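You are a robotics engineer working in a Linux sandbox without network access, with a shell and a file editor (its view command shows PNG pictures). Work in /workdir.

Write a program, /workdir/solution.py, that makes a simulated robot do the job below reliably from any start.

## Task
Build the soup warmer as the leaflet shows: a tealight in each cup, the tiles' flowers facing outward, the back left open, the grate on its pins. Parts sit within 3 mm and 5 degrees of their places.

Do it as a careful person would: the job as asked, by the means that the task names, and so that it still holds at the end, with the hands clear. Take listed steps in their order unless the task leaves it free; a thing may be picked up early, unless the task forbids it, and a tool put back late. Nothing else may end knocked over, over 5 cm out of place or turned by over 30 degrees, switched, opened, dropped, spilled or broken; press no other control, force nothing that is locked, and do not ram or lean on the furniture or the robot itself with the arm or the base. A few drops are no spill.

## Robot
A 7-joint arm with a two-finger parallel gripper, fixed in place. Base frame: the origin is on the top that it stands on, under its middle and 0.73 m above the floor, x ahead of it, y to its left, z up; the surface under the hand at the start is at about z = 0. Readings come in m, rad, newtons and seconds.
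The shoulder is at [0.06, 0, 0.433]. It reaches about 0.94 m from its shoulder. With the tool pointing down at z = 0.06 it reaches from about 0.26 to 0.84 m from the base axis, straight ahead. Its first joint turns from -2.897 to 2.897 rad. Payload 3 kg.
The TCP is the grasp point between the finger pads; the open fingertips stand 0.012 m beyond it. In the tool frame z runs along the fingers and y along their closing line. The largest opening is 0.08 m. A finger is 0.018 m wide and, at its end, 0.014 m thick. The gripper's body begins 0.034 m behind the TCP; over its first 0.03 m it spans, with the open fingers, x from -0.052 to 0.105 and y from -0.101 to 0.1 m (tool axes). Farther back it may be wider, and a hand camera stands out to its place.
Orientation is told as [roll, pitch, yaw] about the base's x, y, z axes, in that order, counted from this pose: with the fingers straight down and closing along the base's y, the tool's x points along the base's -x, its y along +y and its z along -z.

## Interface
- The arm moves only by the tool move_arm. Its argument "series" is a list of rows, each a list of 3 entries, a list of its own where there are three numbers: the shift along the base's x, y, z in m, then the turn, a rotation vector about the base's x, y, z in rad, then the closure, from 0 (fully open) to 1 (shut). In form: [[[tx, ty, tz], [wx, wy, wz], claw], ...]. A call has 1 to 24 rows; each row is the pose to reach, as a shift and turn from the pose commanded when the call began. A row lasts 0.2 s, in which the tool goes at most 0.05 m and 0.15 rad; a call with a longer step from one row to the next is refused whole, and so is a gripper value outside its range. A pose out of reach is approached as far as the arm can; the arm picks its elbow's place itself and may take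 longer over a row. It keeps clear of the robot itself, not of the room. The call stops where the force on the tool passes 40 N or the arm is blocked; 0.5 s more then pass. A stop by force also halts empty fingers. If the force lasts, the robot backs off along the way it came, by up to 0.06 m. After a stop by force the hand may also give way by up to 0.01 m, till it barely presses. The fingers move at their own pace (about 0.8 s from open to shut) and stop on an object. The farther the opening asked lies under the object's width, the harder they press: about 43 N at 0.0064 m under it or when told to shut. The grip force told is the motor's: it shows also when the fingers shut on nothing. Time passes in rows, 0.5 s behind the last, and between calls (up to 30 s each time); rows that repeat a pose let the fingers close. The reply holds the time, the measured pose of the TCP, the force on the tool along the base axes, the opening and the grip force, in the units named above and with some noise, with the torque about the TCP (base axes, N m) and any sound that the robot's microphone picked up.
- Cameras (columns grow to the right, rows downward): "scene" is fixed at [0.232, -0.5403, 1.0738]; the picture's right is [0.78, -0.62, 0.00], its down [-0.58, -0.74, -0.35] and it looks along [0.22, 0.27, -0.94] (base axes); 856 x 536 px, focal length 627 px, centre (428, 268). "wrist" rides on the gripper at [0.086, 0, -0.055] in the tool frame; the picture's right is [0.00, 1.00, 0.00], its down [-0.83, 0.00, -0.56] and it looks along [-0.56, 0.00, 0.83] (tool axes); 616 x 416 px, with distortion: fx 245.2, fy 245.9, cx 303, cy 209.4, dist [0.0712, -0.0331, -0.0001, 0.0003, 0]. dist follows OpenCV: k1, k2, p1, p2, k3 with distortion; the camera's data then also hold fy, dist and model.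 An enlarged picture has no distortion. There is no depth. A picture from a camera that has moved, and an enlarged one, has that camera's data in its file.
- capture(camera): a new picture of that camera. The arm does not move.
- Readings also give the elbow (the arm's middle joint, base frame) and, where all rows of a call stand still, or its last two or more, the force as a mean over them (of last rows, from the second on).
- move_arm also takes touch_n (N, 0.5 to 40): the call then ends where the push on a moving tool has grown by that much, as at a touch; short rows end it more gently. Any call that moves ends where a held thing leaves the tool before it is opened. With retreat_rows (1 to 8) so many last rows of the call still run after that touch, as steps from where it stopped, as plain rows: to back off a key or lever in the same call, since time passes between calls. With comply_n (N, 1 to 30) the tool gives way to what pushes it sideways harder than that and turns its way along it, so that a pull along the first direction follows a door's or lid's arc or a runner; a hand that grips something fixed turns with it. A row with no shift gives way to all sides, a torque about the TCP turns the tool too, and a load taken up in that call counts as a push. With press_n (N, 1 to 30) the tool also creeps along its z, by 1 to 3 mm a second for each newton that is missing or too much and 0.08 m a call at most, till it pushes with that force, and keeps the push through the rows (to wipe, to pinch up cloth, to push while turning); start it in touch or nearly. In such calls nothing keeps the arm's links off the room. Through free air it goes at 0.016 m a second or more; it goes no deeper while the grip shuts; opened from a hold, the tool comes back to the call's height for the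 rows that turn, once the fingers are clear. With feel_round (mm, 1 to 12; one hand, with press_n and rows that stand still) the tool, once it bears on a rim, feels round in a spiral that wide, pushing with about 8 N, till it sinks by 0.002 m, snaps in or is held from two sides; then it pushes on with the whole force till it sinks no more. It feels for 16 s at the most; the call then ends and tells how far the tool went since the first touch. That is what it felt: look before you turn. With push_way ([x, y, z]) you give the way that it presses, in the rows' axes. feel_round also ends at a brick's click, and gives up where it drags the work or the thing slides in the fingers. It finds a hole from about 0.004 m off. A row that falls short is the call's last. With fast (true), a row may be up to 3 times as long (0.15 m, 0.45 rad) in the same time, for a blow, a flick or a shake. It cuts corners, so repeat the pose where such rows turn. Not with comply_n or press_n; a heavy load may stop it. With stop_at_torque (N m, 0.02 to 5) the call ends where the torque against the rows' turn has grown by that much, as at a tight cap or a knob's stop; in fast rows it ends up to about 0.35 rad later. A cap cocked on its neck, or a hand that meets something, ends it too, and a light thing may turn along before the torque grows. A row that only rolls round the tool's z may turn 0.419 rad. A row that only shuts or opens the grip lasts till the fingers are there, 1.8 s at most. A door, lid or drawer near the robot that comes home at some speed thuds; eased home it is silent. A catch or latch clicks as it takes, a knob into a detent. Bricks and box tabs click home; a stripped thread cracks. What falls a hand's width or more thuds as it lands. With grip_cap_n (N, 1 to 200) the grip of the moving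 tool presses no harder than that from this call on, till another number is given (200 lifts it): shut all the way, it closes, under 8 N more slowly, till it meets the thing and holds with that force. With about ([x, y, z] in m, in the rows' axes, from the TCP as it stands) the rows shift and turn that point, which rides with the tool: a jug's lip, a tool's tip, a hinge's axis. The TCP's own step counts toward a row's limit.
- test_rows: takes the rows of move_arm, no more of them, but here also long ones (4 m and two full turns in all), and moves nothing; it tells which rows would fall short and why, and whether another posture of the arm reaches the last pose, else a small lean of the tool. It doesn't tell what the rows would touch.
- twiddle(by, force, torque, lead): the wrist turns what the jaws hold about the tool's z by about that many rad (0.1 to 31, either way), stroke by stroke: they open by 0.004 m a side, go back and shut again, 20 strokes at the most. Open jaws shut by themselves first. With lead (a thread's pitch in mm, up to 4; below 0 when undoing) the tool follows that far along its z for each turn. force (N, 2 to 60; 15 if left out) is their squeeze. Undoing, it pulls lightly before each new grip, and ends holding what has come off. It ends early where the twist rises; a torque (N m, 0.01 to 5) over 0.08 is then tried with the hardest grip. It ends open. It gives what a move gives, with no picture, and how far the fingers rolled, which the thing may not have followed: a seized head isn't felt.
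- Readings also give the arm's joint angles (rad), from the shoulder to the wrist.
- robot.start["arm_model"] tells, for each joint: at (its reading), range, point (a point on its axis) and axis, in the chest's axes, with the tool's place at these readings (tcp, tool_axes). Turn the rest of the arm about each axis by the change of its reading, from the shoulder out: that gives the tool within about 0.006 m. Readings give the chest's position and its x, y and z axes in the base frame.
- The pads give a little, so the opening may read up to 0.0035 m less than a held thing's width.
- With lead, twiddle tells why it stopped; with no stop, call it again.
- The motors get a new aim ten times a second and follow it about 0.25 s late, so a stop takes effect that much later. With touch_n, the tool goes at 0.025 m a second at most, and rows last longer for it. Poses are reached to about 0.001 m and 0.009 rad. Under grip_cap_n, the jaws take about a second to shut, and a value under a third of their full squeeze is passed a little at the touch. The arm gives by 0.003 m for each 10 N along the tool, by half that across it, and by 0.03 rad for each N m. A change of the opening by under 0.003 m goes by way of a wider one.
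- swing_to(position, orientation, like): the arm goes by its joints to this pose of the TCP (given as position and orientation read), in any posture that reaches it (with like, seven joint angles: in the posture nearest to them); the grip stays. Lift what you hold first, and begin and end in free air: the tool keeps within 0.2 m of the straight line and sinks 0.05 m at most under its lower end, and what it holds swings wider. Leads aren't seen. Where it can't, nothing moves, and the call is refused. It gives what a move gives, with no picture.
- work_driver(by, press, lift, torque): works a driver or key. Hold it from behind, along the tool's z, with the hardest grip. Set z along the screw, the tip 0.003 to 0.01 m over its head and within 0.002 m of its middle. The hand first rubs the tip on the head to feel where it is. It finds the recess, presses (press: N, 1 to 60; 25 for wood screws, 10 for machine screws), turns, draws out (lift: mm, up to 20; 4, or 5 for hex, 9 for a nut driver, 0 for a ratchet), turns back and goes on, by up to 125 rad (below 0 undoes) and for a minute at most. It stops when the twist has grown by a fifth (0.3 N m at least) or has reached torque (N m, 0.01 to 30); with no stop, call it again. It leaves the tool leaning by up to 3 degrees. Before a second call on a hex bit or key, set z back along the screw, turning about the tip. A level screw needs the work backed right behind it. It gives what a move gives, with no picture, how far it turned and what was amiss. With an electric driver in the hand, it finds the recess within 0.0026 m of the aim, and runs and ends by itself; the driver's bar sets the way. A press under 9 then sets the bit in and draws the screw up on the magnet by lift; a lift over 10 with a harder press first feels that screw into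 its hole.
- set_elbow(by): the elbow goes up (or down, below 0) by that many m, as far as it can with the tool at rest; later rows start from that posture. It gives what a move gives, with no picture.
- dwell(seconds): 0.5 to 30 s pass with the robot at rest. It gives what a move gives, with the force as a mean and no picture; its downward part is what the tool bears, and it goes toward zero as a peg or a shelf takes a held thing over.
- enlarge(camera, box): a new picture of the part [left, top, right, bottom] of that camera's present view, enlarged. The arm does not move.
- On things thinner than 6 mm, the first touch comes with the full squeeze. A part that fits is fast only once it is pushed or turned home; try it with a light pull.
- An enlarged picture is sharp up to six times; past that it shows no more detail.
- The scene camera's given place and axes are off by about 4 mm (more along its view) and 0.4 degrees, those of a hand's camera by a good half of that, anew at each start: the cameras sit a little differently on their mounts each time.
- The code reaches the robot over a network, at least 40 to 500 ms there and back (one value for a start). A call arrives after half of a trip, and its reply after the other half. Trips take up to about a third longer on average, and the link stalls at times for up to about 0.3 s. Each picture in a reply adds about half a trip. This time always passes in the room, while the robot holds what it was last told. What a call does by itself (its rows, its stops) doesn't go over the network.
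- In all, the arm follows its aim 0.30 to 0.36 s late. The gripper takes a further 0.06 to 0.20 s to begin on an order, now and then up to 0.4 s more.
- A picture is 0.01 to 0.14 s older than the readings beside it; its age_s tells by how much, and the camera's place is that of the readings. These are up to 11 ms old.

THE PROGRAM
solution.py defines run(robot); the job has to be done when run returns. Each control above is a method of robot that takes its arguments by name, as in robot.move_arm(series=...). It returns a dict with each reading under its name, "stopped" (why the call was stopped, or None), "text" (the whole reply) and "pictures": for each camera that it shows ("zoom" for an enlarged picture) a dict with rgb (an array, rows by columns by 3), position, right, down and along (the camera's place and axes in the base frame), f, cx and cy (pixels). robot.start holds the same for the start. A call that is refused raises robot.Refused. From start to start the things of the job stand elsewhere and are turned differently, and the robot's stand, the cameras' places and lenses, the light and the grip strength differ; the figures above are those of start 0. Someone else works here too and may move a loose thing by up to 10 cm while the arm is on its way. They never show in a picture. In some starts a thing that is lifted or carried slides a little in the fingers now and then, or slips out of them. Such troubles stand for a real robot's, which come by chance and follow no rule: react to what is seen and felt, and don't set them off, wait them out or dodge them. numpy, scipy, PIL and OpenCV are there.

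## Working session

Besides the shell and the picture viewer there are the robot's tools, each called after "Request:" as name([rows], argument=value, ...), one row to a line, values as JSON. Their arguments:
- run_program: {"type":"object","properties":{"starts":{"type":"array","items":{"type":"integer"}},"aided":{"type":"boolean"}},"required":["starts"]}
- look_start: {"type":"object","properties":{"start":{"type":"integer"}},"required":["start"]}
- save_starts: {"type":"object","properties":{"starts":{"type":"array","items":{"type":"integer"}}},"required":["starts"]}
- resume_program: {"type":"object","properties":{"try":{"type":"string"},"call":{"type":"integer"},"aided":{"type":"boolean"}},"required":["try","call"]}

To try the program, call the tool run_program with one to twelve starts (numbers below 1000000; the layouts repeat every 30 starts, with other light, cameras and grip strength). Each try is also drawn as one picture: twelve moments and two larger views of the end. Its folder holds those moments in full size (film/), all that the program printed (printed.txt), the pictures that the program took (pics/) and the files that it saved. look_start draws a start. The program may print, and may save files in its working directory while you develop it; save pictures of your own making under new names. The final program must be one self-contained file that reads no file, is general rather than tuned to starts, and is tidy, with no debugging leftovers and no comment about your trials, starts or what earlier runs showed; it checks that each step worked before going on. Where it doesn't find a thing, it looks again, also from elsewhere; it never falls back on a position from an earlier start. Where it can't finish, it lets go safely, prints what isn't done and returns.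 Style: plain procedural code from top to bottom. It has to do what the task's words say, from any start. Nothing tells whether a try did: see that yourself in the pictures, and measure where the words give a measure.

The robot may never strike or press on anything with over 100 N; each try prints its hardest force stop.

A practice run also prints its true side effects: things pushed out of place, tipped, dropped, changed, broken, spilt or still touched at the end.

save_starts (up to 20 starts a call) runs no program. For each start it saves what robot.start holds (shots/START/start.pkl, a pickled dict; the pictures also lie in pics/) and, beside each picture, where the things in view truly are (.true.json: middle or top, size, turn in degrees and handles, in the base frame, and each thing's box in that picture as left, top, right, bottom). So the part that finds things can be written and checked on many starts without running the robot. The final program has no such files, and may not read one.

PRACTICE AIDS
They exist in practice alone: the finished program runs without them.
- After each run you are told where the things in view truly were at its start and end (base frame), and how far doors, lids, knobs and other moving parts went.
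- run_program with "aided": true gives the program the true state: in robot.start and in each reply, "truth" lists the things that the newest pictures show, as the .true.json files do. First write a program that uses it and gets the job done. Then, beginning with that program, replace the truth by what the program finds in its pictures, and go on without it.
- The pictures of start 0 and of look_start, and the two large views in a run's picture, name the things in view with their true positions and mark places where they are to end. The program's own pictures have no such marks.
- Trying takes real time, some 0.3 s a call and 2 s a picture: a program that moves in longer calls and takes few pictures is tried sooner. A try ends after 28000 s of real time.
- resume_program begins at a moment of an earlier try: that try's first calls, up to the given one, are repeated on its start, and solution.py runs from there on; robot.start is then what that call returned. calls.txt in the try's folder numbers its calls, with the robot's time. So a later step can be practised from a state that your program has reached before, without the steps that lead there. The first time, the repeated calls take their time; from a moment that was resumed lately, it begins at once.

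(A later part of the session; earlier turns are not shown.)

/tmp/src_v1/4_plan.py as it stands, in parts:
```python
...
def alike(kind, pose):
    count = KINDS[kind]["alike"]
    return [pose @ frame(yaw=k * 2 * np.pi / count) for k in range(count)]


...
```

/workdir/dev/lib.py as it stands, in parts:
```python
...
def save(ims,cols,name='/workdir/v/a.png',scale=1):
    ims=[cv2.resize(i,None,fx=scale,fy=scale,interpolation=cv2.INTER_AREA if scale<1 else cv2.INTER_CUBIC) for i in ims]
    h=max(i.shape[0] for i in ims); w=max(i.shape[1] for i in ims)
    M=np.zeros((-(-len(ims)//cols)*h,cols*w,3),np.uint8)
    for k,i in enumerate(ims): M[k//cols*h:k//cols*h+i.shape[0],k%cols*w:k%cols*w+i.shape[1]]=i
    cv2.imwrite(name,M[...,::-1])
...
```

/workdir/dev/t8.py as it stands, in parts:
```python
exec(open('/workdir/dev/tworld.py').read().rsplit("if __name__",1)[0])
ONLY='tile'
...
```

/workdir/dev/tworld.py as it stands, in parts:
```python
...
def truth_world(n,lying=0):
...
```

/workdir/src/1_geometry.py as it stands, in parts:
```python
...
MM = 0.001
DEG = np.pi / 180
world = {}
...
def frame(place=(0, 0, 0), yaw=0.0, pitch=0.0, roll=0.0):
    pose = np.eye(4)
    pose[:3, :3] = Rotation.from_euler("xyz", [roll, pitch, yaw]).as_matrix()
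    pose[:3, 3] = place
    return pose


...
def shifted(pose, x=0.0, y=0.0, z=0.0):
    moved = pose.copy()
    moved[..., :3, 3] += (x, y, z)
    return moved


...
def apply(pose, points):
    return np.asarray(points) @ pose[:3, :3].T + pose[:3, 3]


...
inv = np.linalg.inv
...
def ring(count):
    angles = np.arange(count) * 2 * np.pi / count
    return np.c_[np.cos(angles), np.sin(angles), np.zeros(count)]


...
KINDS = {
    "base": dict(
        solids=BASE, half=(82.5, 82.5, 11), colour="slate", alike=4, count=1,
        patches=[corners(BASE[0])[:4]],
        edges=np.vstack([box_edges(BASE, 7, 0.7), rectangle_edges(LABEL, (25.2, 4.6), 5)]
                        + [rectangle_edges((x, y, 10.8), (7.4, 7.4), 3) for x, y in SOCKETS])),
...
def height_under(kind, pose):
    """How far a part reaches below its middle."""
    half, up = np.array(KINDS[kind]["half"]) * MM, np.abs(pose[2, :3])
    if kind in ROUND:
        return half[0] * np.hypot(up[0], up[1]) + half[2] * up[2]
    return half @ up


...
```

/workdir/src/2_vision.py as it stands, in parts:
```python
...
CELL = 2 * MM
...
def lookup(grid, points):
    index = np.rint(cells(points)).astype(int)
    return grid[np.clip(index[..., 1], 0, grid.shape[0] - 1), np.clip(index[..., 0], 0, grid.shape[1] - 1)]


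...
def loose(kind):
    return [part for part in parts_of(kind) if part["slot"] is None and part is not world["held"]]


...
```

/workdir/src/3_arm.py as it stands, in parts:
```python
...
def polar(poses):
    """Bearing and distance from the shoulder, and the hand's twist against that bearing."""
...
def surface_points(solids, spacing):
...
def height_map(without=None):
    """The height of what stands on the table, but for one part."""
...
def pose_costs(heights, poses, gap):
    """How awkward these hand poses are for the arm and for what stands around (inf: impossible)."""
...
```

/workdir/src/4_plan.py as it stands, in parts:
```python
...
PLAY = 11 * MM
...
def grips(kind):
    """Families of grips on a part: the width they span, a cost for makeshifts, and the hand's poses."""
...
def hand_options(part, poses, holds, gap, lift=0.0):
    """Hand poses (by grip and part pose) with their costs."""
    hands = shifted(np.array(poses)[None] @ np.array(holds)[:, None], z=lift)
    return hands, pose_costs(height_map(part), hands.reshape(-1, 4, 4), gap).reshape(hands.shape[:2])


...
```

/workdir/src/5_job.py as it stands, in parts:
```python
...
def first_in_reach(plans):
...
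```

```bash
cd /workdir && cat src/4_plan.py src/5_job.py
```

```text
# ---------------------------------------------------------------- choosing grips

# For each kind: its width between the fingers, how deep it enters its seat, and how far above its
# seat it may be let go.
WIDTH = dict(cup=44.4 * MM, tealight=38 * MM, post=20 * MM, tile=4 * MM, grate=8 * MM)
DEPTH = dict(cup=4.5 * MM, tealight=9 * MM, post=11 * MM, tile=54 * MM, grate=8 * MM)
DROP = dict(cup=0, tealight=3.5 * MM, post=0, tile=0, grate=0)
PLAY = 11 * MM
LEANS = (0, 6, -6, 12, -12, 19, -19, 26, -26)
STEEP = [side * lean for side in (1, -1) for lean in (35, 42, 48, 56, 64, 70, 80, 90)]


def grip_at(height, lean, depth, yaw=0):
    """The hand's pose on a part: the pads meet its axis at a height, this far from their tips."""
    return frame((0, 0, height * MM), yaw * DEG, lean * DEG) @ frame((0, 0, (12 - depth) * MM))


def grip_above(floor, lean, yaw=0):
    """A grip whose fingertips reach down to a height on the part."""
    return grip_at(floor + 5 * np.cos(lean * DEG) + 9 * abs(np.sin(lean * DEG)), lean, 5, yaw)


def grips(kind):
    """Families of grips on a part: the width they span, a cost for makeshifts, and the hand's poses."""
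    if kind in ROUND:
        floor = -2.5 if kind == "cup" else -1
        return [(WIDTH[kind], 0.6 * more, [grip_above(floor + more, lean) for lean in LEANS]) for more in (0, 2.5)]
    if kind == "post":
        usual = [grip_at(15, lean, 6) for lean in LEANS] + [grip_at(12, lean, 2) for lean in STEEP]
        along = [grip_at(height, lean, 2) for height in (22, 0, -14) for lean in STEEP if abs(lean) > 60]
        return [(20 * MM, 0, usual), (20 * MM, 1.2, along + [grip_at(24, lean, 5) for lean in LEANS]),
                (28 * MM, 5, [grip_at(17, lean, 4, 45) for lean in (0, 19, -19, 27, -27, 35, -35, 44, -44)])]
    if kind == "tile":
        across = [frame((end * 30 * MM, 0, 0), roll=face * 90 * DEG) @ grip_above(-1, lean, yaw)
                  for end in (1, -1) for face in (1, -1) for yaw in (0, 180) for lean in (0, 10, -10, 20, -20)]
        return [(4 * MM, 0, [grip_at(10, lean, 6, yaw) for lean in LEANS for yaw in (0, 180)]),
                (50 * MM, 0, across)]
    return [(8 * MM, 0, [grip_above(-5, lean, 90) for lean in LEANS])]


def hand_options(part, poses, holds, gap, lift=0.0):
    """Hand poses (by grip and part pose) with their costs."""
    hands = shifted(np.array(poses)[None] @ np.array(holds)[:, None], z=lift)
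    return hands, pose_costs(height_map(part), hands.reshape(-1, 4, 4), gap).reshape(hands.shape[:2])


def plan_moves(part, targets):
    """Ways to take a part to one of the targets: their cost, the grip and the hand's last pose."""
    kind, plans = part["kind"], []
    ends = [pose for target in targets for pose in alike(kind, target)]
    for width, makeshift, holds in grips(kind):
        picks, pick_costs = hand_options(part, alike(kind, part["pose"]), holds, width + PLAY)
        usable = np.isfinite(pick_costs).any(1)
        if not usable.any():
            continue
        picks, pick_costs, holds = picks[usable], pick_costs[usable], np.array(holds)[usable]
        pick_costs += makeshift + part["failures"] * (2 + world["chance"].random(pick_costs.shape))
        places, place_costs = hand_options(part, ends, holds, width + PLAY, DROP[kind])
        twists = np.abs(polar(picks)[2][:, :, None] - polar(places)[2][:, None])
        costs = pick_costs[:, :, None] + place_costs[:, None] + 0.04 * twists
        for _ in range(6):
            grip, pick, place = best = np.unravel_index(costs.argmin(), costs.shape)
            if np.isfinite(costs[best]):
                plans.append(dict(cost=costs[best], part=part, grip=inv(part["pose"]) @ picks[grip, pick],
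                                  width=width, place=places[grip, place]))
            costs[grip, pick] += 0.7
            costs[grip, :, place] += 0.7
    return plans


def plan_building(part):
    """Ways to take a part straight to a free seat."""
    return plan_moves(part, seats(part["kind"]).values())


def free_spots(part):
    """Poses in which a part can be set down on the open table, to be gripped anew."""
    taken = cv2.dilate((height_map(part) > 0).astype(np.uint8), disc(2 * MM))
    room = cv2.distanceTransform(1 - taken, cv2.DIST_L2, 5) * CELL
    offset = MAP_POINTS - world["arm"]["points"][0, :2]
    score = np.minimum(room, 0.13) - 0.25 * np.abs(np.linalg.norm(offset, axis=2) - 0.5)
    score -= 0.03 * np.linalg.norm(MAP_POINTS - part["pose"][:2, 3], axis=2)
    spot = np.unravel_index(score.argmax(), score.shape)
    turns = {"post": [(0, 0), (0, -90), (35, -90), (-35, -90)],
             "tile": [(0, 0), (180, 0)] + [(yaw, end) for yaw in (45, 135, 225, 315) for end in (90, -90)],
             "grate": [(0, 0), (90, 0)]}.get(part["kind"], [(0, 0)])
    poses = [frame(yaw=np.arctan2(*offset[spot][::-1]) + yaw * DEG, pitch=pitch * DEG) for yaw, pitch in turns]
    return [shifted(pose, *MAP_POINTS[spot], height_under(part["kind"], pose)) for pose in poses]


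def plan_stopovers(part):
    """Ways to set a part down on the open table, rated also by how it can go on from there."""
    plans, pose = [], part["pose"]
    for spot in free_spots(part):
        ways = plan_moves(part, [spot])
        part["pose"] = spot
        onward = min([plan["cost"] for plan in plan_building(part)] + [30]) if ways else None
        part["pose"] = pose
        plans += [dict(plan, cost=plan["cost"] + onward, spots=[spot]) for plan in ways]
    return plans


def plan_slides(part):
    """Ways to slide a low part into the open under the closed fingertips, the best first."""
    kind, pose, heights = part["kind"], part["pose"], height_map(part)
    half = height_under(kind, pose)
    if half > 15 * MM:
        return []
    room = cv2.distanceTransform((heights < pose[2, 3] - half + 4 * MM).astype(np.uint8), cv2.DIST_L2, 5) * CELL
    body, ways = apply(pose, 0.9 * surface_points(KINDS[kind]["solids"], 6 * MM)), []
    for shift in np.vstack([length * MM * ring(24) for length in (25, 45, 70)]):
        steps = np.linspace(0.1, 1, 10)[:, None] * shift
        level = np.ptp(lookup(world["ground"], pose[:3, 3] + steps)) == 0
        if level and lookup(room, body + steps[:, None]).min() > 0:
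            strain = abs(polar(shifted(pose, *shift))[1] - 0.5)
            ways.append((min(lookup(room, body + shift).min(), 0.06) - 0.3 * strain, shift))
    top = pose[:3, 3] + [0, 0, half]
    hands = np.array([frame(top, yaw * DEG, lean * DEG) @ frame((-9 * MM * np.sign(lean), 0, 12 * MM))
                      for yaw in range(0, 360, 10) for lean in (0, 10, -10, 17, -17, 24, -24, 32, -32, 42)])
    starts, plans = pose_costs(heights, hands, 0), []
    hands, starts = hands[np.isfinite(starts)], starts[np.isfinite(starts)]
    for merit, shift in sorted(ways, key=lambda way: -way[0])[:6 if len(hands) else 0]:
        costs = starts + sum(pose_costs(heights, shifted(hands, *share * shift), 0) for share in (0.5, 1)) / 2
        plans += [dict(cost=costs[k] - 100 * merit, part=part, grip=inv(pose) @ hands[k], slide=shift,
                       place=shifted(hands[k], *shift)) for k in np.argsort(costs)[:2] if np.isfinite(costs[k])]
    return plans


# ---------------------------------------------------------------- finding things

SURVEY = [(1.5, 0.3, 0.45), (0.75, 0.3, 0.45), (0, 0.3, 0.45), (-0.8, 0.3, 0.4),
          (-0.6, 0.54, 0.2), (0, 0.54, 0.2), (0.6, 0.54, 0.2)]
LOOSE = ("grate", "post", "cup", "tile", "tealight")


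def survey():
    """Pictures of the whole table from high up; each round takes them from other places."""
    shift, twist = [(0, 0), (0.3, 1.2), (-0.3, -1.0)][world["surveys"] % 3]
    world["surveys"] += 1
    views = []
    for bearing, radius, pitch in SURVEY:
        place = world["arm"]["points"][0] + radius * frame(yaw=bearing + shift)[:3, 0]
        travel(frame((*place[:2], 0.42), bearing + shift + twist, 0.3 if twist else pitch))
        views.append(make_view(world["robot"].capture(camera="wrist")["pictures"]["wrist"]))
    return views


def look_around(place, bearing, slope=52 * DEG, distance=0.27):
    """Pictures of a place on the table from two sides."""
    target = np.array([place[0], place[1], 25 * MM])
    return [look() for turn in (-28, 28) if look_from(target, bearing + turn * DEG, slope, distance)]


def move_base(pose):
    for part in world["parts"]:
        if part["slot"] is not None:
            part["pose"] = pose @ inv(base()["pose"]) @ part["pose"]
    base()["pose"] = pose


def calibrate():
    """Measures the base from several sides, and with it how the camera sits on the hand."""
    views, middle = [], base()["pose"][:3, 3] + [0, 0, 11 * MM]
    for turn, slope, distance in ((0, 55, 0.26), (-80, 65, 0.2), (90, 75, 0.22), (170, 55, 0.24)):
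        if look_from(middle, polar(base()["pose"])[0] + turn * DEG, slope * DEG, distance):
            views.append(look_closely(apply(base()["pose"], extent("base"))))
    if len(views) < 2:
        return False
    pose, sigma = base()["pose"], [0.01, 0.01, 0.02 * MM, 2e-4, 2e-4, 0.1] + [5 * MM] * 3 + [0.01] * 3
    for reach in (8 * MM, 2 * MM):
        pose, share = fit(base(), views, pose, sigma, reach)
    move_base(label_in_front(base(), views, pose))
    return share > 0.75


def check_base(view):
    """Keeps track of the base, and looks for it if it is not in its place. Tells whether it was."""
    pose, share = fit(base(), [view], base()["pose"], [MM, MM, 0.02 * MM, 2e-4, 2e-4, 0.01], 3 * MM)
    if share < 0.6:
        near = base()["pose"][:3, 3]
        pose = locate(base(), look_around(near, polar(frame(near))[0], 68 * DEG, 0.33), near, 0.12)
    if pose is not None:
        move_base(pose)
    return share >= 0.6


def measure(part, views):
    """Refines the pose of a resting part. Tells whether it is still there."""
    pose, share = fit_resting(part, views, part["pose"])
    if share < 0.65:
        pose = locate(part, views, part["pose"][:2, 3], 25 * MM)
    if pose is not None:
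        part["pose"] = pose
    return pose is not None


def find_missing(views):
    """Looks for missing parts in these pictures, then closely where one was last seen or may lie."""
    doubts = {kind: discover(kind, views) for kind in LOOSE}
    for kind in LOOSE:
        places = [(part["pose"][:2, 3], None) for part in world["lost"] if part["kind"] == kind]
        if kind == "tile":
            places += [(tile["pose"][:2, 3], heading(tile["pose"]) + 90 * DEG) for tile in loose(kind)[:2]]
        for place, bearing in (places + [(place, None) for place in doubts[kind]])[:4]:
            if missing(kind):
                closer = look_around(place, polar(frame((*place, 0)))[0] if bearing is None else bearing)
                for part in loose(kind):
                    if np.linalg.norm(part["pose"][:2, 3] - place) < 0.1 and len(closer) > 1:
                        measure(part, closer)
                discover(kind, closer)
    world["lost"] = []


def get_bearings():
    """Maps the table, calibrates the camera and finds the parts. Tells whether the base was found."""
    while world["surveys"] < 3:
        views = survey()
        world.update(parts=[], tall=np.zeros_like(world["tall"]), mount=np.eye(4))
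        learn_wood(views)
        map_mats(views)
        discover("base", views)
        map_tall_things(views)
        if parts_of("base") and calibrate():
            map_mats(views)
            map_holders(views)
            map_tall_things(views)
            find_missing([cover_tall_things(view) for view in views])
            return True
    return False


def take_stock(view):
    """Strikes off the loose parts whose places a picture shows bare, and adds those it shows anew."""
    for kind in LOOSE:
        for part in loose(kind):
            if colour_share(part, [view], part["pose"], ["wood", "blue"]) > 0.55:
                lose(part)
        discover(kind, [view])


# ---------------------------------------------------------------- picking and placing

def first_in_reach(plans):
    for plan in sorted(plans, key=lambda plan: plan["cost"])[:12]:
        part, pick = plan["part"], plan["part"]["pose"] @ plan["grip"]
        above = shifted(plan["place"], z=DEPTH[part["kind"]] + 40 * MM)
        way = route(world["hand"], pick)
        onward = [] if "slide" in plan else route(pick, above, part, inv(plan["grip"]))
        if in_reach(way[::3] + way[-2:] + onward[2::3] + [above, plan["place"]]):
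            return plan
    return None


def choose(kind):
    """The next part of a kind, and how to take it. Fallen ones go first, while most seats are free."""
    fallen = [part for part in loose(kind) if tilt(part["pose"]) > 1]
    for parts in (fallen, [part for part in loose(kind) if tilt(part["pose"]) <= 1]):
        for planner in (plan_building, plan_stopovers, plan_slides):
            plan = first_in_reach([plan for part in parts for plan in planner(part)])
            if plan:
                return plan
    return None


def holding():
    return world["gap"] > 0.8 * WIDTH[world["held"]["kind"]] - MM


def lower_to(pose, stride, force, settle=0):
    """Lines the hand up over a pose and lowers it until it touches. Gives the height that is left."""
    follow([shifted(pose, z=world["hand"][2, 3] - pose[2, 3]), pose], stride, settle, touch_n=force)
    return world["hand"][2, 3] - pose[2, 3]


def sight(plan):
    """Looks at a part from above and again from close by. Tells whether it lies as planned."""
    part, kind = plan["part"], plan["part"]["kind"]
    planned, views = part["pose"], []
    for clearance in (80 * MM, 24 * MM):
        hover = part["pose"] @ plan["grip"]
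        hover[2, 3] = planned[2, 3] + height_under(kind, planned) + clearance
        if not (follow([hover]) if views else travel(hover)):
            part["failures"] += 1
            return False
        views.append(look_closely(apply(part["pose"], extent(kind, 6 * MM))) if views else look())
        if len(views) == 1:
            take_stock(views[0])
        if not any(other is part for other in world["parts"]):
            return False
        if not measure(part, views):
            lose(part)
            return False
        if apart(part["pose"], planned) > 8 * MM or askew(part["pose"], planned) > 10 * DEG:
            return False
    return not take_seat(part)


def pick_up(plan):
    """Goes to a part and grips it. Tells whether the fingers hold it."""
    part, gap = plan["part"], plan["width"] + PLAY
    ask_gap(gap)
    if not sight(plan):
        return False
    pick = part["pose"] @ plan["grip"]
    part["failures"] += 1
    if not np.isfinite(crowding(height_map(part), pick[None], gap)[0]):
        return False
    if lower_to(pick, 4 * MM, 6, settle=1) > 2.5 * MM:
        follow([shifted(world["hand"], z=40 * MM)])
        return False
    hold = inv(plan["grip"])
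    hold[[0, 2], 3] = (inv(world["hand"]) @ part["pose"])[[0, 2], 3]
    ask_gap(0)
    follow([world["hand"]])
    world.update(held=part, hold=hold)
    if not holding() or world["gap"] > plan["width"] + 2 * MM:
        let_go()
    return world["held"] is not None


def slide(plan):
    """Presses the closed fingertips lightly on a part and draws it to where it can be gripped."""
    part = plan["part"]
    ask_gap(0)
    if sight(plan):
        lower_to(shifted(part["pose"] @ plan["grip"], z=-12 * MM), 2 * MM, 3)
        start = world["hand"]
        follow([shifted(start, *plan["slide"])], 4 * MM, press_n=5, push_way=[0, 0, -1])
        part["pose"] = shifted(part["pose"], *(world["hand"] - start)[:2, 3])
        follow([shifted(world["hand"], z=z * MM) for z in (5, 80)])
        if not measure(part, [look()]):
            lose(part)


def let_go():
    """Opens the fingers and lifts them clear."""
    ask_gap(max(world["gap"], WIDTH[world["held"]["kind"]]) + PLAY)
    world["held"] = None
    follow([shifted(world["hand"], z=z * MM) for z in (0, 0, 0, 5, 15, 30, 70)], 25 * MM)


def measure_hold():
    """Measures how the part sits in the fingers, where it may have slid. Tells whether it was seen."""
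    part = world["held"]
    around = apply(part["pose"], extent(part["kind"], 4 * MM))
    view = look_closely(np.vstack([around, around - [0, 0, 14 * MM]]))
    hand, sigma = view["hand"], [1.5 * MM, 0.3 * MM, 1.5 * MM, 0.4 * DEG, 2 * DEG, 0.4 * DEG]
    down = unit(hand[2, :3] * [-1, 0, -1])
    best, best_share = fit(part, [view], hand @ world["hold"], sigma, 2.5 * MM, hand)
    for turn in (0, -8, 8, -18, 18):
        for slide in (0, 4, 8, 12, 16, 21, -4, -9) if best_share < 0.8 else ():
            start = hand @ frame(down * slide * MM, pitch=turn * DEG) @ world["hold"]
            pose, share = fit(part, [view], start, sigma, 2.5 * MM, hand)
            if share > best_share + 0.02:
                best, best_share = pose, share
    if best_share > 0.65:
        world["hold"], part["pose"] = inv(hand) @ best, best
    return best_share > 0.65


def best_place(targets):
    """For the part as it is held: the easiest of its poses on these targets, or None."""
    part = world["held"]
    ends = [pose for target in targets for pose in alike(part["kind"], target)]
    hands, costs = hand_options(part, ends, [inv(world["hold"])], world["gap"] + PLAY, DROP[part["kind"]] + MM)
    costs = costs[0] + [30 * np.linalg.norm((hand - world["hand"])[:2, 3]) + 4 * askew(hand, world["hand"])
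                        for hand in hands[0]]
    return ends[costs.argmin()] if np.isfinite(costs.min()) else None


def insert(target):
    """Lowers the held part into its seat, feeling for the way if it catches. Tells whether it is in."""
    kind = world["held"]["kind"]
    depth, slack = DEPTH[kind], DROP[kind] + 2 * MM
    planned = target @ inv(world["hold"])
    ready = shifted(planned, z=depth + (12 if kind == "tile" else 4) * MM)
    if lower_to(ready, 5 * MM, 6, settle=2) > 2 * MM or not holding() or not measure_hold():
        return False
    place = target @ inv(world["hold"])
    if apart(place, planned) > 2.5 * MM:
        return False
    if lower_to(shifted(place, z=-2 * MM), 2 * MM, 12) - 2 * MM > slack and holding():
        note(world["robot"].move_arm(series=rows_to([world["hand"]] * 12), press_n=12, feel_round=3,
                                     push_way=[0, 0, -1]))
    return holding() and world["hand"][2, 3] - place[2, 3] < slack


def check_seat(part, seat):
    """Looks whether a part that was let go sits in its place; if not, it counts as loose again."""
    view = look_closely(apply(seat, extent(part["kind"], 8 * MM)))
    part["pose"], share = fit(part, [view], seat, [MM, MM, MM, 2 * DEG, 2 * DEG, 2 * DEG], 3 * MM)
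    if share < 0.65 or not take_seat(part):
        part["pose"] = seat
        if measure(part, look_around(seat[:3, 3], polar(seat)[0], 60 * DEG, 0.22)):
            take_seat(part)
        else:
            lose(part)


def put_in(plan):
    """Carries the held part to its seat, lines it up by sight, lowers it and lets it go."""
    part, kind = plan["part"], plan["part"]["kind"]
    rise = DEPTH[kind] + 40 * MM
    above = shifted(plan["place"], z=rise)
    for _ in range(6):
        if apart(above, world["hand"]) > 2 * MM or askew(above, world["hand"]) > 2 * DEG:
            travel(above)
        if not holding():
            return
        in_place = check_base(look())
        target = best_place(seats(kind).values()) if holding() and measure_hold() else None
        if target is None:
            return
        above = shifted(target @ inv(world["hold"]), z=rise)
        if in_place and np.linalg.norm((above - world["hand"])[:2, 3]) < 10 * MM and askew(above, world["hand"]) < 8 * DEG:
            if insert(target):
                let_go()
                return check_seat(part, target)
            follow([shifted(world["hand"], z=above[2, 3] - world["hand"][2, 3])], 15 * MM)


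def set_down(spots):
    """Sets the held part down on the open table."""
    part = world["held"]
    for _ in range(2):
        target = best_place(spots)
        travel(shifted((spots[0] if target is None else target) @ inv(world["hold"]), z=30 * MM))
        if not holding():
            return
        hold = world["hold"]
        if not measure_hold() or apart(hold, world["hold"]) + 0.05 * askew(hold, world["hold"]) < 2 * MM:
            break
    lower_to(shifted(world["hand"], z=-45 * MM), 2 * MM, 4)
    if holding():
        let_go()
        part["pose"][2, 3] = height_under(part["kind"], part["pose"])


def build():
    """Puts in one part after the other, as long as there is one to be found and a way to take it."""
    for _ in range(48):
        kind = next((kind for kind in SLOTS if seats(kind)), None)
        if kind is None:
            return
        if world["lost"]:
            find_missing([])
            continue
        unseen = any(missing(kind) for kind in LOOSE) and world["surveys"] < 2
        plan = None if unseen else choose(kind)
        if plan is None:
            if world["surveys"] >= 4:
                return
            find_missing([cover_tall_things(view) for view in survey()])
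        elif "slide" in plan:
            slide(plan)
        elif pick_up(plan):
            if "spots" not in plan:
                put_in(plan)
            if world["held"] and holding():
                set_down(plan.get("spots") or free_spots(plan["part"]))
            if world["held"]:
                lose(world["held"])
                let_go()


def run(robot):
    empty = np.zeros(MAP_POINTS.shape[:2], np.float32)
    world.update(robot=robot, parts=[], lost=[], held=None, hold=None, claw=0.0, mount=np.eye(4), surveys=0,
                 chance=np.random.default_rng(0),
                 ground=empty, holders=empty, tall=empty + 0.3)
    note(robot.start)
    learn_arm(robot.start)
    learn_lens(robot.start["pictures"]["wrist"])
    if not get_bearings():
        print("Nothing is done: the base was not found.")
        return
    build()
    follow([shifted(world["hand"], z=0.1)])
    for kind in SLOTS:
        if seats(kind):
            print(f"Not done: {len(seats(kind))} of {len(SLOTS[kind])} {kind}s are not in place.")
```

```bash
cd /workdir && cat dev/dbg.py dev/lib.py dev/tworld.py dev/tplan.py dev/build.sh; ls runs shots | head -80
```

```text
# ================================================================ debug wrappers (dev builds only)
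import pickle, time, traceback
np.set_printoptions(precision=2, suppress=True, linewidth=220)
DBG = dict(log=[], truth=[], n=0, depth=0, fits=[], t=0, tr={}, pics={})
def log(*a):
    DBG["log"].append("%3d %s%s" % (DBG["n"], " " * DBG["depth"], " ".join(str(x) for x in a)))
def fmt(p): return "(%.1f %.1f %.1f y%.1f t%.1f)" % (*(p[:3, 3] * 1000), heading(p) / DEG, tilt(p) / DEG)
def fmt6(a, b):
    d = inv(b) @ a
    return "[%.2f %.2f %.2f | %.1f %.1f %.1f]" % (*(d[:3, 3] * 1000), *(Rotation.from_matrix(d[:3, :3]).as_rotvec() / DEG))
def vs_truth(kind, pose):
    ts = [t for t in DBG["truth"] if kind in t["name"]]
    if not ts: return ""
    t = min(ts, key=lambda t: np.linalg.norm(t["centre"] - pose[:3, 3]))
    per = 360 if kind == "base" else 360 / KINDS[kind]["alike"]
    return "E(%.1f %.1f %.1f y%.0f t%d)" % (*((pose[:3, 3] - t["centre"]) * 1000), 0 if per == 15 else (heading(pose) / DEG - t["yaw"] + per / 2) % per - per / 2, t["tilt"])
class Spy:
    def __init__(self, robot): self.r = robot; self.start = robot.start; self.Refused = robot.Refused
    def __getattr__(self, name):
        f = getattr(self.r, name)
        def call(**k):
            DBG["n"] += 1
            r = f(**k)
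            if r.get("truth"):
                DBG["truth"] = r["truth"]
            if name in ("capture", "enlarge"):
                DBG["pic"] = DBG["n"]; DBG["tr"][DBG["n"]] = r.get("truth")
            if name == "test_rows" and "would fall short" in r: log("TEST", str(r["would fall short"])[:160])
            if name == "move_arm":
                opts = {a: b for a, b in k.items() if a != "series"}
                DBG.setdefault("moves", []).append((DBG["n"], k, {a: b for a, b in r.items() if a not in ("pictures", "truth")}))
                if r["stopped"] or "sound" in r["text"] or "short" in r["text"] or "heard" in r["text"] or "press_n" in k or np.linalg.norm(r["force"]) > 6:
                    extra = [l for l in r["text"].split("\n") if l.split(":")[0] not in ("t", "position", "orientation", "force", "torque", "finger_gap", "grip_force", "joint angles", "elbow", "chest position", "chest axes", "joints allow a turn about the tool's z of")]
                    log("MOVE", opts, "z%.1f" % (r["position"][2] * 1000), "F", r["force"], "T", r["torque"], "gap", r["finger_gap"], " / ".join(extra).replace("the force on the tool changed by as much as was asked", "touch").split("; the commanded")[0][:260])
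                DBG["q"] = r["joint angles"]; DBG["t"] = r["t"]
            return r
        return call
def wrap(name, before=None, after=None):
    f = globals()[name]
    def g(*a, **k):
        s = before(*a, **k) if before else None
        DBG["depth"] += 1
        try: r = f(*a, **k)
        finally: DBG["depth"] -= 1
        if after: after(r, s, *a, **k)
        return r
    globals()[name] = g
def _view(r, s, picture):
    r["n"] = DBG["pic"]; r["held"] = world["held"] and (world["held"]["kind"], world["held"]["pose"])
    DBG["pics"][DBG["pic"]] = dict({k: v for k, v in picture.items() if k != "rgb"}, gap=world["gap"], held=r["held"])
wrap("make_view", after=_view)
def _fit(r, s, part, views, pose, sigma, reach=3 * MM, pivot=None):
    if DBG.get("quiet") == "hold": return
    DBG["fits"].append(dict(kind=part["kind"], views=[v["n"] for v in views], pose=pose, sigma=sigma, reach=reach, pivot=pivot, out=r, mount=s, n=DBG["n"],
                            others=[(p["kind"], p["pose"]) for p in world["parts"] if p is not part]))
    if not DBG.get("quiet"):
        log("fit#%d" % (len(DBG["fits"]) - 1), part["kind"], "%.2f" % r[1], fmt6(r[0], pose), vs_truth(part["kind"], r[0]))
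wrap("fit", lambda *a, **k: world["mount"], _fit)
def _disc0(kind, views):
    DBG["quiet"] = True
    DBG.setdefault("states", []).append(("discover", DBG["n"], kind, [v["n"] for v in views], pickle.loads(pickle.dumps(world["parts"]))))
    return list(world["parts"])
def _disc(r, s, kind, views):
    DBG["quiet"] = False
    new = [p for p in world["parts"] if not any(p is o for o in s)]
    if len(views) < 7 and (new or r): log("DISCOVER", kind, [v["n"] for v in views], [fmt(p["pose"]) + vs_truth(kind, p["pose"]) for p in new], "doubts", np.round(r, 2).tolist())
wrap("discover", _disc0, _disc)
def _hold0():
    DBG["quiet"] = "hold"; DBG["best"] = 0
    return world["hold"]
def _hold(r, s):
    DBG["quiet"] = False
    part = world["held"]
    DBG["fits"].append(dict(kind=part["kind"], views=[DBG["pic"]], pose=world["hand"] @ s, pivot=world["hand"], out=(part["pose"], DBG["best"]), mount=world["mount"], n=DBG["n"],
                            others=[(p["kind"], p["pose"]) for p in world["parts"] if p is not part]))
    d = world["hold"] @ inv(s)
    log("HOLD#%d" % (len(DBG["fits"]) - 1), part["kind"], r, "%.2f" % DBG["best"], (world["hold"] - s)[:3, 3] * 1000, Rotation.from_matrix(d[:3, :3]).as_rotvec() / DEG, vs_truth(part["kind"], part["pose"]))
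wrap("measure_hold", _hold0, _hold)
wrap("fit", after=lambda r, s, *a, **k: DBG.update(best=max(DBG.get("best", 0), r[1])))
def _bear(r, s):
    log("mount", fmt6(world["mount"], np.eye(4)))
    DBG["truth"] = list({tuple(t["centre"]): t for n in sorted(DBG["tr"]) for t in DBG["tr"][n] or []}.values())
    log("parts", len(world["parts"]), " ".join(p["kind"][:2] + vs_truth(p["kind"], p["pose"]) for p in world["parts"]))
    DBG["world0"] = pickle.loads(pickle.dumps({k: v for k, v in world.items() if k != "robot"}))
wrap("get_bearings", after=_bear)
def _choose(r, s, kind):
    DBG.setdefault("states", []).append(("choose", DBG["n"], kind, world["hand"], pickle.loads(pickle.dumps(world["parts"]))))
    log("CHOOSE", kind, r and "cost %.1f part %s hand %s -> %s %s" % (r["cost"], fmt(r["part"]["pose"]), fmt(r["part"]["pose"] @ r["grip"]), fmt(r["place"]), "SPOT" * ("spots" in r) + "SLIDE" * ("slide" in r)), "t%d" % DBG["t"], np.array(DBG["q"]))
wrap("choose", after=_choose)
for _name in ("sight", "pick_up", "insert"):
    wrap(_name, after=lambda r, s, plan, _name=_name: (not r or _name == "pick_up") and log(_name.upper(), r, "gap %.1f" % (world["gap"] * 1000)))
wrap("check_seat", after=lambda r, s, part, seat: log("SEAT", part["kind"], part["slot"]))
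wrap("lose", lambda part: log("LOSE", part["kind"], fmt(part["pose"])))
wrap("set_down", lambda *a: log("SET_DOWN"))
wrap("survey", lambda *a: log("SURVEY", *a))
wrap("look_around", lambda place, *a: log("LOOK_AROUND", np.array(place) * 1000))
wrap("look_from", after=lambda r, s, *a: r or log("LOOK_FROM failed"))
wrap("lower_to", after=lambda r, s, pose, stride, force, **k: log("lower f%d" % force, "left %.1f" % (r * 1000), "off", (world["hand"] - pose)[:2, 3] * 1000, "%.1f" % (askew(world["hand"], pose) / DEG)))
_run = run
def run(robot):
    t0 = time.process_time()
    try:
        _run(Spy(robot))
    except Exception:
        log(traceback.format_exc()); print(traceback.format_exc()[-500:])
    log("END cpu %.0f t %.0f" % (time.process_time() - t0, DBG["t"]))
    open("log.txt", "w").write("\n".join(DBG["log"]) + "\n")
    pickle.dump({k: DBG.get(k) for k in ("fits", "pics", "tr", "world0", "states", "moves")}, open("dbg.pkl", "wb"))
import pickle,glob,sys,time,json,os
for f in sorted(glob.glob('/workdir/src/*.py')): exec(compile(open(f).read(),f,'exec'))
np.set_printoptions(precision=1,suppress=True,linewidth=200)
def load_survey(n):
    d=glob.glob(f'/workdir/runs/00[78]_start{n}')[0]
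    D=pickle.load(open(d+'/D.pkl','rb'))
    T=list({tuple(x['centre']):x for _,_,t in D for x in t}.values())
    world.clear(); world.update(mount=np.eye(4),gap=0.08,held=None,hold=None,parts=[],lost=[],tall=np.zeros(MAP_POINTS.shape[:2],np.float32))
    views=[]; st=pickle.load(open(f'/workdir/shots/{n}/start.pkl','rb')); note(st); learn_arm(st); learn_lens(st['pictures']['wrist'])
    for c,(p,R),_ in D:
        H=np.eye(4); H[:3,:3]=R@np.diag([-1,1,-1]); H[:3,3]=p; world['hand']=H; views.append(make_view(c)); views[-1]['rgb']=rgb_of(views[-1])
    return views,T
def rgb_of(v): return (np.clip(cv2.cvtColor(v['lab'],cv2.COLOR_Lab2RGB),0,1)*255).astype(np.uint8)
COL=dict(wood=(90,70,40),blue=(0,0,255),slate=(0,200,200),white=(255,255,255),black=(0,120,0),copper=(255,80,0),gold=(255,255,0),pink=(255,0,255))
def classes(v):
    im=np.zeros(v['lab'].shape,np.uint8)
    for k,c in COL.items(): im[shows(v,k)]=c
    return im
def save(ims,cols,name='/workdir/v/a.png',scale=1):
    ims=[cv2.resize(i,None,fx=scale,fy=scale,interpolation=cv2.INTER_AREA if scale<1 else cv2.INTER_CUBIC) for i in ims]
    h=max(i.shape[0] for i in ims); w=max(i.shape[1] for i in ims)
    M=np.zeros((-(-len(ims)//cols)*h,cols*w,3),np.uint8)
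    for k,i in enumerate(ims): M[k//cols*h:k//cols*h+i.shape[0],k%cols*w:k%cols*w+i.shape[1]]=i
    cv2.imwrite(name,M[...,::-1])
def truth_pose(t):
    return frame(t['centre'],yaw=t['yaw']*DEG)
def draw_part(im,part,pose,v,col=(0,255,0),sc=1):
    pts,tan,o=visible_edges(part,pose,v)
    if len(pts):
        for u,oo in zip(project(v,apply(pose,pts)),o):
            cv2.circle(im,tuple(np.round((u+.5)*sc*16-8).astype(int)),10,col if oo else (255,0,255),-1,cv2.LINE_AA,4)
def crop(v,part,poses,r=0.06,size=300):
    c=project(v,poses[0][:3,3]); h=r*pixels_per_metre(v,poses[0][:3,3]); sc=size/(2*h)
    M=np.array([[sc,0,size/2-sc*c[0]],[0,sc,size/2-sc*c[1]]]); im=cv2.warpAffine(rgb_of(v),M,(size,size),flags=cv2.INTER_CUBIC)
    for pose,col in zip(poses,[(0,255,0),(255,0,0),(0,0,255)]):
        pts,tan,o=visible_edges(part,pose,v)
        if len(pts):
            for u,oo in zip(project(v,apply(pose,pts)),o):
                cv2.circle(im,tuple(np.round(((u-c)*sc+size/2)*16).astype(int)),16 if oo else 6,col,-1,cv2.LINE_AA,4)
    return im
import copy
def load_run(name):
    global RUN,D
    RUN=glob.glob(f'/workdir/runs/{name}*')[0]; D=pickle.load(open(RUN+'/dbg.pkl','rb'))
    world.clear(); world.update(copy.deepcopy(D['world0'])); return D
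def get_view(n,tall=False):
    f=sorted([g for g in glob.glob(f'{RUN}/pics/*.png') if '/000_' not in g],key=lambda g:int(g.split('/')[-1].split('_')[0]))[sorted(D['pics']).index(n)]; meta=D['pics'][n]
    world['gap']=meta['gap']; keep=world['held']
    world['held']=meta['held'] and dict(kind=meta['held'][0],pose=meta['held'][1])
    v=make_view(dict(meta,rgb=cv2.imread(f)[...,::-1].copy())); world['held']=keep; v['n']=n
    return cover_tall_things(v) if tall else v
def get_fit(k):
    F=D['fits'][k]; world['mount']=F['mount']; world['parts']=[dict(kind=a,pose=b,slot=None) for a,b in F['others']]
    return dict(kind=F['kind'],pose=F['pose'],slot=None),[get_view(n) for n in F['views']],F
def overlay(v,part,poses):
    im=rgb_of(v).copy()
    for p,c in zip(poses,[(0,255,0),(255,0,0),(0,0,255)]): draw_part(im,part,p,v,c)
    return im
def truth_of(n,kind,near):
    ts=[t for t in D['tr'][n] or [] if kind in t['name']]
    return min(ts,key=lambda t:np.linalg.norm(t['centre']-near[:3,3])) if ts else None
exec(open('/workdir/dev/tplan.py').read().split("if __name__")[0])
def T_of(n):
    T={}
    for f in glob.glob(f'/workdir/shots/{n}/pics/*.true.json'):
        for t in json.load(open(f))['things']: T[tuple(t['centre'])]=t
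    return list(T.values())
def truth_world(n,lying=0):
    s=pickle.load(open(f'/workdir/shots/{n}/start.pkl','rb')); T=T_of(n)
    Z=np.zeros(MAP_POINTS.shape[:2],np.float32)
    world.clear(); world.update(mount=np.eye(4),gap=0.08,parts=[],lost=[],tall=Z.copy(),ground=Z.copy(),holders=Z.copy(),held=None,hold=None)
    note(s); learn_arm(s); learn_lens(s['pictures']['wrist'])
    for t in T:
        P=truth_pose(t)
        if 'board' in t['name']:
            paint(world['ground'],cells(apply(P,corners(box((-135,135),(-140,140),(0,1))))),0.008)
            for x,y in ((88,-95),(88,-15)) if t['size'][2]>.0215 else ((50,-105),(-40,-105)):
                paint(world['holders'],cells(apply(P,corners(box((x-17,x+17),(y-17,y+17),(0,1))))),0.021)
        elif 'leaflet' in t['name']: paint(world['tall'],cells(apply(P,corners(box((-215,215),(-100,250),(0,1))))),0.28)
    for t in T:
        kind=[k for k in KINDS if k in t['name']]
        if kind:
            P=truth_pose(t)
            if t['tilt']>60: P=frame(t['centre'],yaw=lying*DEG,pitch=90*DEG)
            elif t['tilt']>1:
                r=ring(24); g=lookup(world['ground'],P[:3,3]+.024*r); d=unit(((g-g.mean())[:,None]*r).sum(0))
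                P=turned(P,np.cross(d,[0,0,1])*t['tilt']*DEG)
            world['parts'].append(dict(kind=kind[0],pose=P,slot=None,failures=0))
if __name__=='__main__':
    for n in sys.argv[1:]:
        n,l=(n+':144').split(':')[:2]
        truth_world(int(n),float(l)); t0=time.time(); print(n,dry(),'%.0fs'%(time.time()-t0),flush=True)
exec(open('/workdir/dev/lib.py').read())
def fmt(p): return "(%.0f %.0f %.0f y%.0f t%.0f)" % (*(p[:3, 3] * 1000), heading(p) / DEG, tilt(p) / DEG)
in_reach=lambda w:True
ONLY=os.environ.get('ONLY')
def dry():
    o=[]; world['chance']=np.random.default_rng(0)
    for _ in range(20):
        kind = next((kind for kind in SLOTS if seats(kind) and loose(kind) and (not ONLY or kind in ONLY)), None)
        if kind is None: break
        t0=time.time(); plan=choose(kind)
        if plan is None: o.append('%s NONE %s'%(kind,[fmt(p['pose']) for p in loose(kind)])); [world['parts'].remove(p) for p in []]; world['parts']=[p for p in world['parts'] if p['kind']!=kind or p['slot'] is not None]; continue
        part=plan['part']; pick=part['pose']@plan['grip']
        o.append('%s%.1f t%.0f/%.0f%s'%(kind[:2],plan['cost'],tilt(pick)/DEG,tilt(plan['place'])/DEG,' SPOT'*('spots' in plan)+(' SLIDE%s'%(plan['slide'][:2]*1000) if 'slide' in plan else '')))
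        part['pose']=plan['place']@inv(plan['grip']); world['hand']=shifted(plan['place'],z=.07)
        if 'spots' not in plan and 'slide' not in plan: part['pose'][2,3]-=DROP[kind]; assert take_seat(part)
    return ' | '.join(o)
if __name__=='__main__':
    for n in sys.argv[1:]:
        world.clear(); world.update(pickle.load(open(f'/tmp/w{n}.pkl','rb'))); t0=time.time(); print(n,dry(),'%.0fs'%(time.time()-t0))
#!/bin/bash
# dev/build.sh [final]
cd /workdir
cat src/*.py > solution.py
[ "$1" = final ] || cat dev/dbg.py $2 >> solution.py
python3 -m py_compile solution.py && wc -l solution.py; rm -rf __pycache__
runs:
002_start1
004_start6
005_start18
007_start0
008_start12
008_start13
008_start14
008_start17
008_start21
008_start24
008_start9
009_start9

shots:
0
1
10
11
12
13
14
15
16
17
18
19
2
20
21
22
23
24
25
26
27
28
29
3
4
5
6
7
8
9
```

```bash
cd /workdir && ls shots/10/pics && python3 - <<'E'
exec(open('/workdir/dev/tworld.py').read().rsplit("if __name__",1)[0])
ims=[]
for n,l in ((10,58),(0,144),(4,144),(1,144),(17,-100),(24,30)):
    truth_world(n,l)
    h=height_map()
    im=cv2.applyColorMap(np.clip(h/0.1*255,0,255).astype(np.uint8),cv2.COLORMAP_JET)[...,::-1]
    im=im[100:750,50:600].transpose(1,0,2)[::-1,::-1].copy()
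    cv2.putText(im,str(n),(10,30),0,1,(255,255,255),2)
    ims.append(im)
save(ims,3,scale=0.8)
E
```

```text
000_scene.json
000_scene.png
000_scene.true.json
000_wrist.json
000_wrist.png
000_wrist.true.json
```

View /workdir/v/a.png

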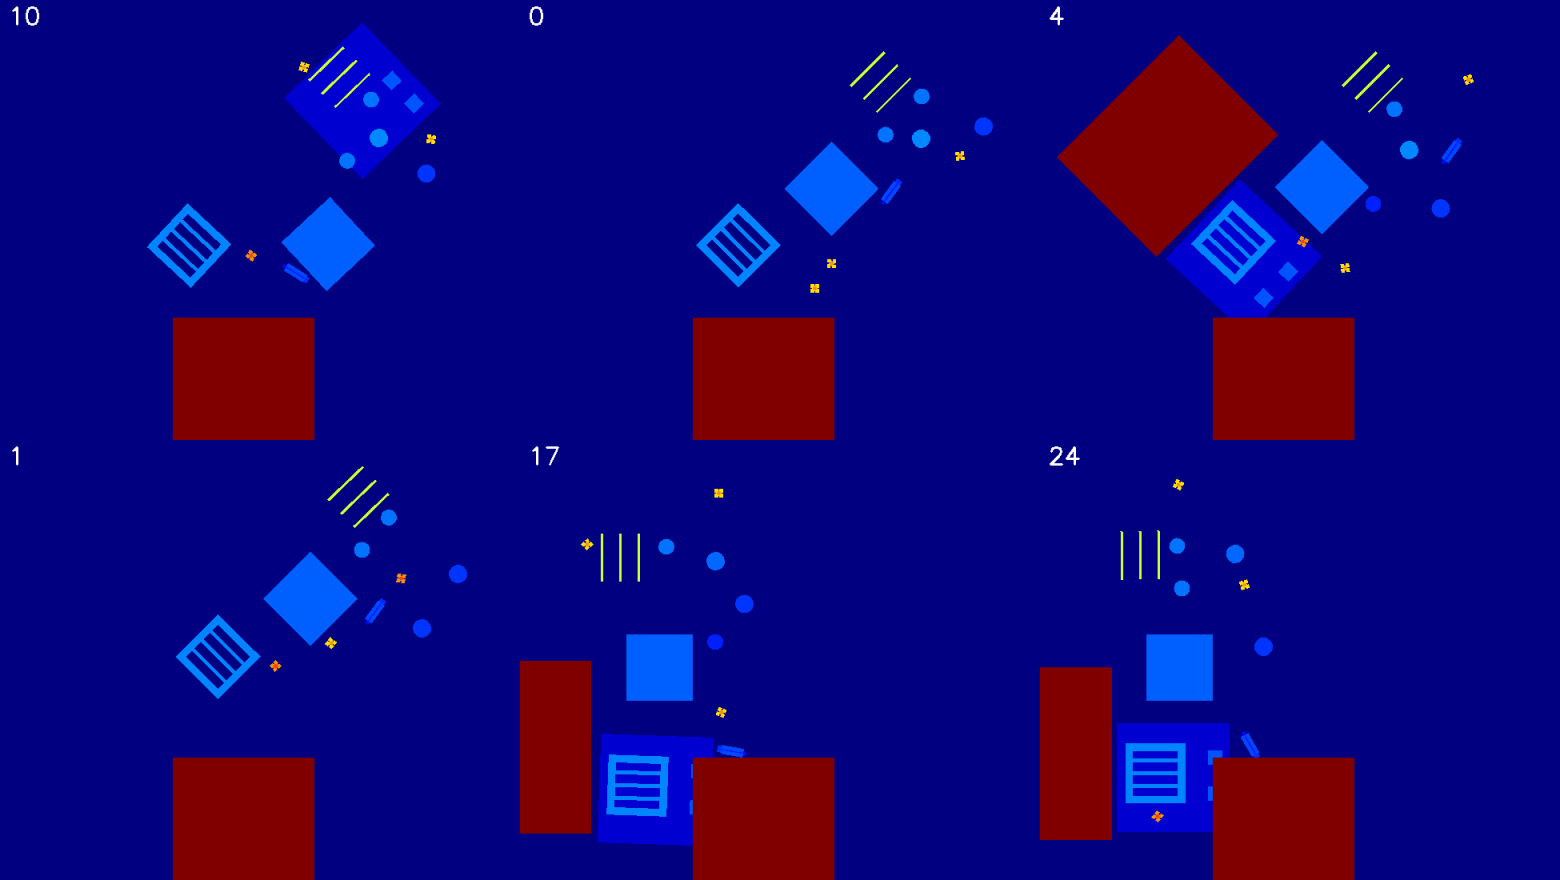

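```bash
cd /workdir && python3 - <<'E'
p='src/4_plan.py'; s=open(p).read()
old=s[s.index('def plan_slides(part):'):]
new='''def can_grip(part, pose):
    return any(np.isfinite(hand_options(part, alike(part["kind"], pose), holds, width + PLAY)[1]).any()
               for width, _, holds in grips(part["kind"]))


def plan_slides(part, anywhere=False):
    """Ways to slide a low part under the closed fingertips to where it can be gripped."""
    kind, pose, heights = part["kind"], part["pose"], height_map(part)
    half = height_under(kind, pose)
    if half > 15 * MM:
        return []
    room = cv2.distanceTransform((heights < pose[2, 3] - half + 4 * MM).astype(np.uint8), cv2.DIST_L2, 5) * CELL
    body, ways = apply(pose, 0.9 * surface_points(KINDS[kind]["solids"], 6 * MM)), []
    for shift in np.vstack([length * MM * ring(24) for length in (25, 45, 70)]):
        steps = np.linspace(0.1, 1, 10)[:, None] * shift
        level = np.ptp(lookup(world["ground"], pose[:3, 3] + steps)) == 0
        if level and lookup(room, body + steps[:, None]).min() > 0:
            strain = abs(polar(shifted(pose, *shift))[1] - 0.5)
            ways.append((min(lookup(room, body + shift).min(), 0.06) - 0.3 * strain, shift))
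    top = pose[:3, 3] + [0, 0, half]
    hands = np.array([frame(top, yaw * DEG, lean * DEG) @ frame((-9 * MM * np.sign(lean), 0, 12 * MM))
                      for yaw in range(0, 360, 10) for lean in (0, 10, -10, 17, -17, 24, -24, 32, -32, 42)])
    starts, plans = pose_costs(heights, hands, 0), []
    hands, starts = hands[np.isfinite(starts)], starts[np.isfinite(starts)]
    for merit, shift in sorted(ways, key=lambda way: -way[0])[:12 if len(hands) else 0]:
        costs = starts + sum(pose_costs(heights, shifted(hands, *share * shift), 0) for share in (0.5, 1)) / 2
        if len(plans) < 6 and np.isfinite(costs.min()) and (anywhere or can_grip(part, shifted(pose, *shift))):
            plans += [dict(cost=costs[k] - 100 * merit, part=part, grip=inv(pose) @ hands[k], slide=shift,
                           place=shifted(hands[k], *shift)) for k in np.argsort(costs)[:2] if np.isfinite(costs[k])]
    return plans
'''
open(p,'w').write(s.replace(old,new))
p='src/5_job.py'; s=open(p).read()
s=s.replace('''            if plan:
                return plan
    return None


def holding''','''            if plan:
                return plan
    return first_in_reach([plan for part in loose(kind) for plan in plan_slides(part, anywhere=True)])


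def holding''')
open(p,'w').write(s)
E
(ONLY=post python3 dev/tworld.py 10:58 10:238 0:144 0:324 & ONLY=post python3 dev/tworld.py 17:-100 24:30 24:210 4:144 ; wait)
```

```text
10 po6.8 t32/32 SLIDE[11.6 43.5] | po7.7 t10/10 SPOT | po3.5 t20/70 | po0.0 t0/0 | po0.7 t12/12 | po1.4 t26/26 26s
17 po0.0 t0/0 | po0.8 t6/6 | po1.1 t19/19 | po9.3 t42/42 SLIDE[ 60.6 -35. ] | po3.0 t32/32 SLIDE[70.  0.] | po6.7 t26/64 38s
24 po3.3 t48/42 | po0.0 t0/0 | po0.1 t0/0 | po2.2 t35/35 10s
24 po5.9 t32/32 SLIDE[70.  0.] | po7.4 t0/0 SPOT | po3.8 t20/70 | po0.0 t0/0 | po0.1 t0/0 | po2.2 t35/35 27s
4 po3.3 t20/70 | po0.5 t19/19 | po0.6 t12/12 | po1.3 t12/12 11s
10 po0.0 t0/0 | po0.2 t0/0 | po1.2 t26/26 | po6.2 t10/10 SLIDE[ 0. 70.] | po5.4 t17/17 SLIDE[39.  22.5] | po33.2 t0/0 SPOT | po4.5 t20/70 SPOT | po0.9 t19/19 85s
0 po4.7 t0/0 SPOT | po3.5 t20/70 | po0.0 t0/0 | po0.8 t19/19 | po1.8 t26/26 17s
0 po2.6 t42/48 | po0.0 t0/0 | po0.8 t19/19 | po1.8 t26/26 11s
```

```bash
cd /workdir && dev/build.sh
```

```text
1581 solution.py
```

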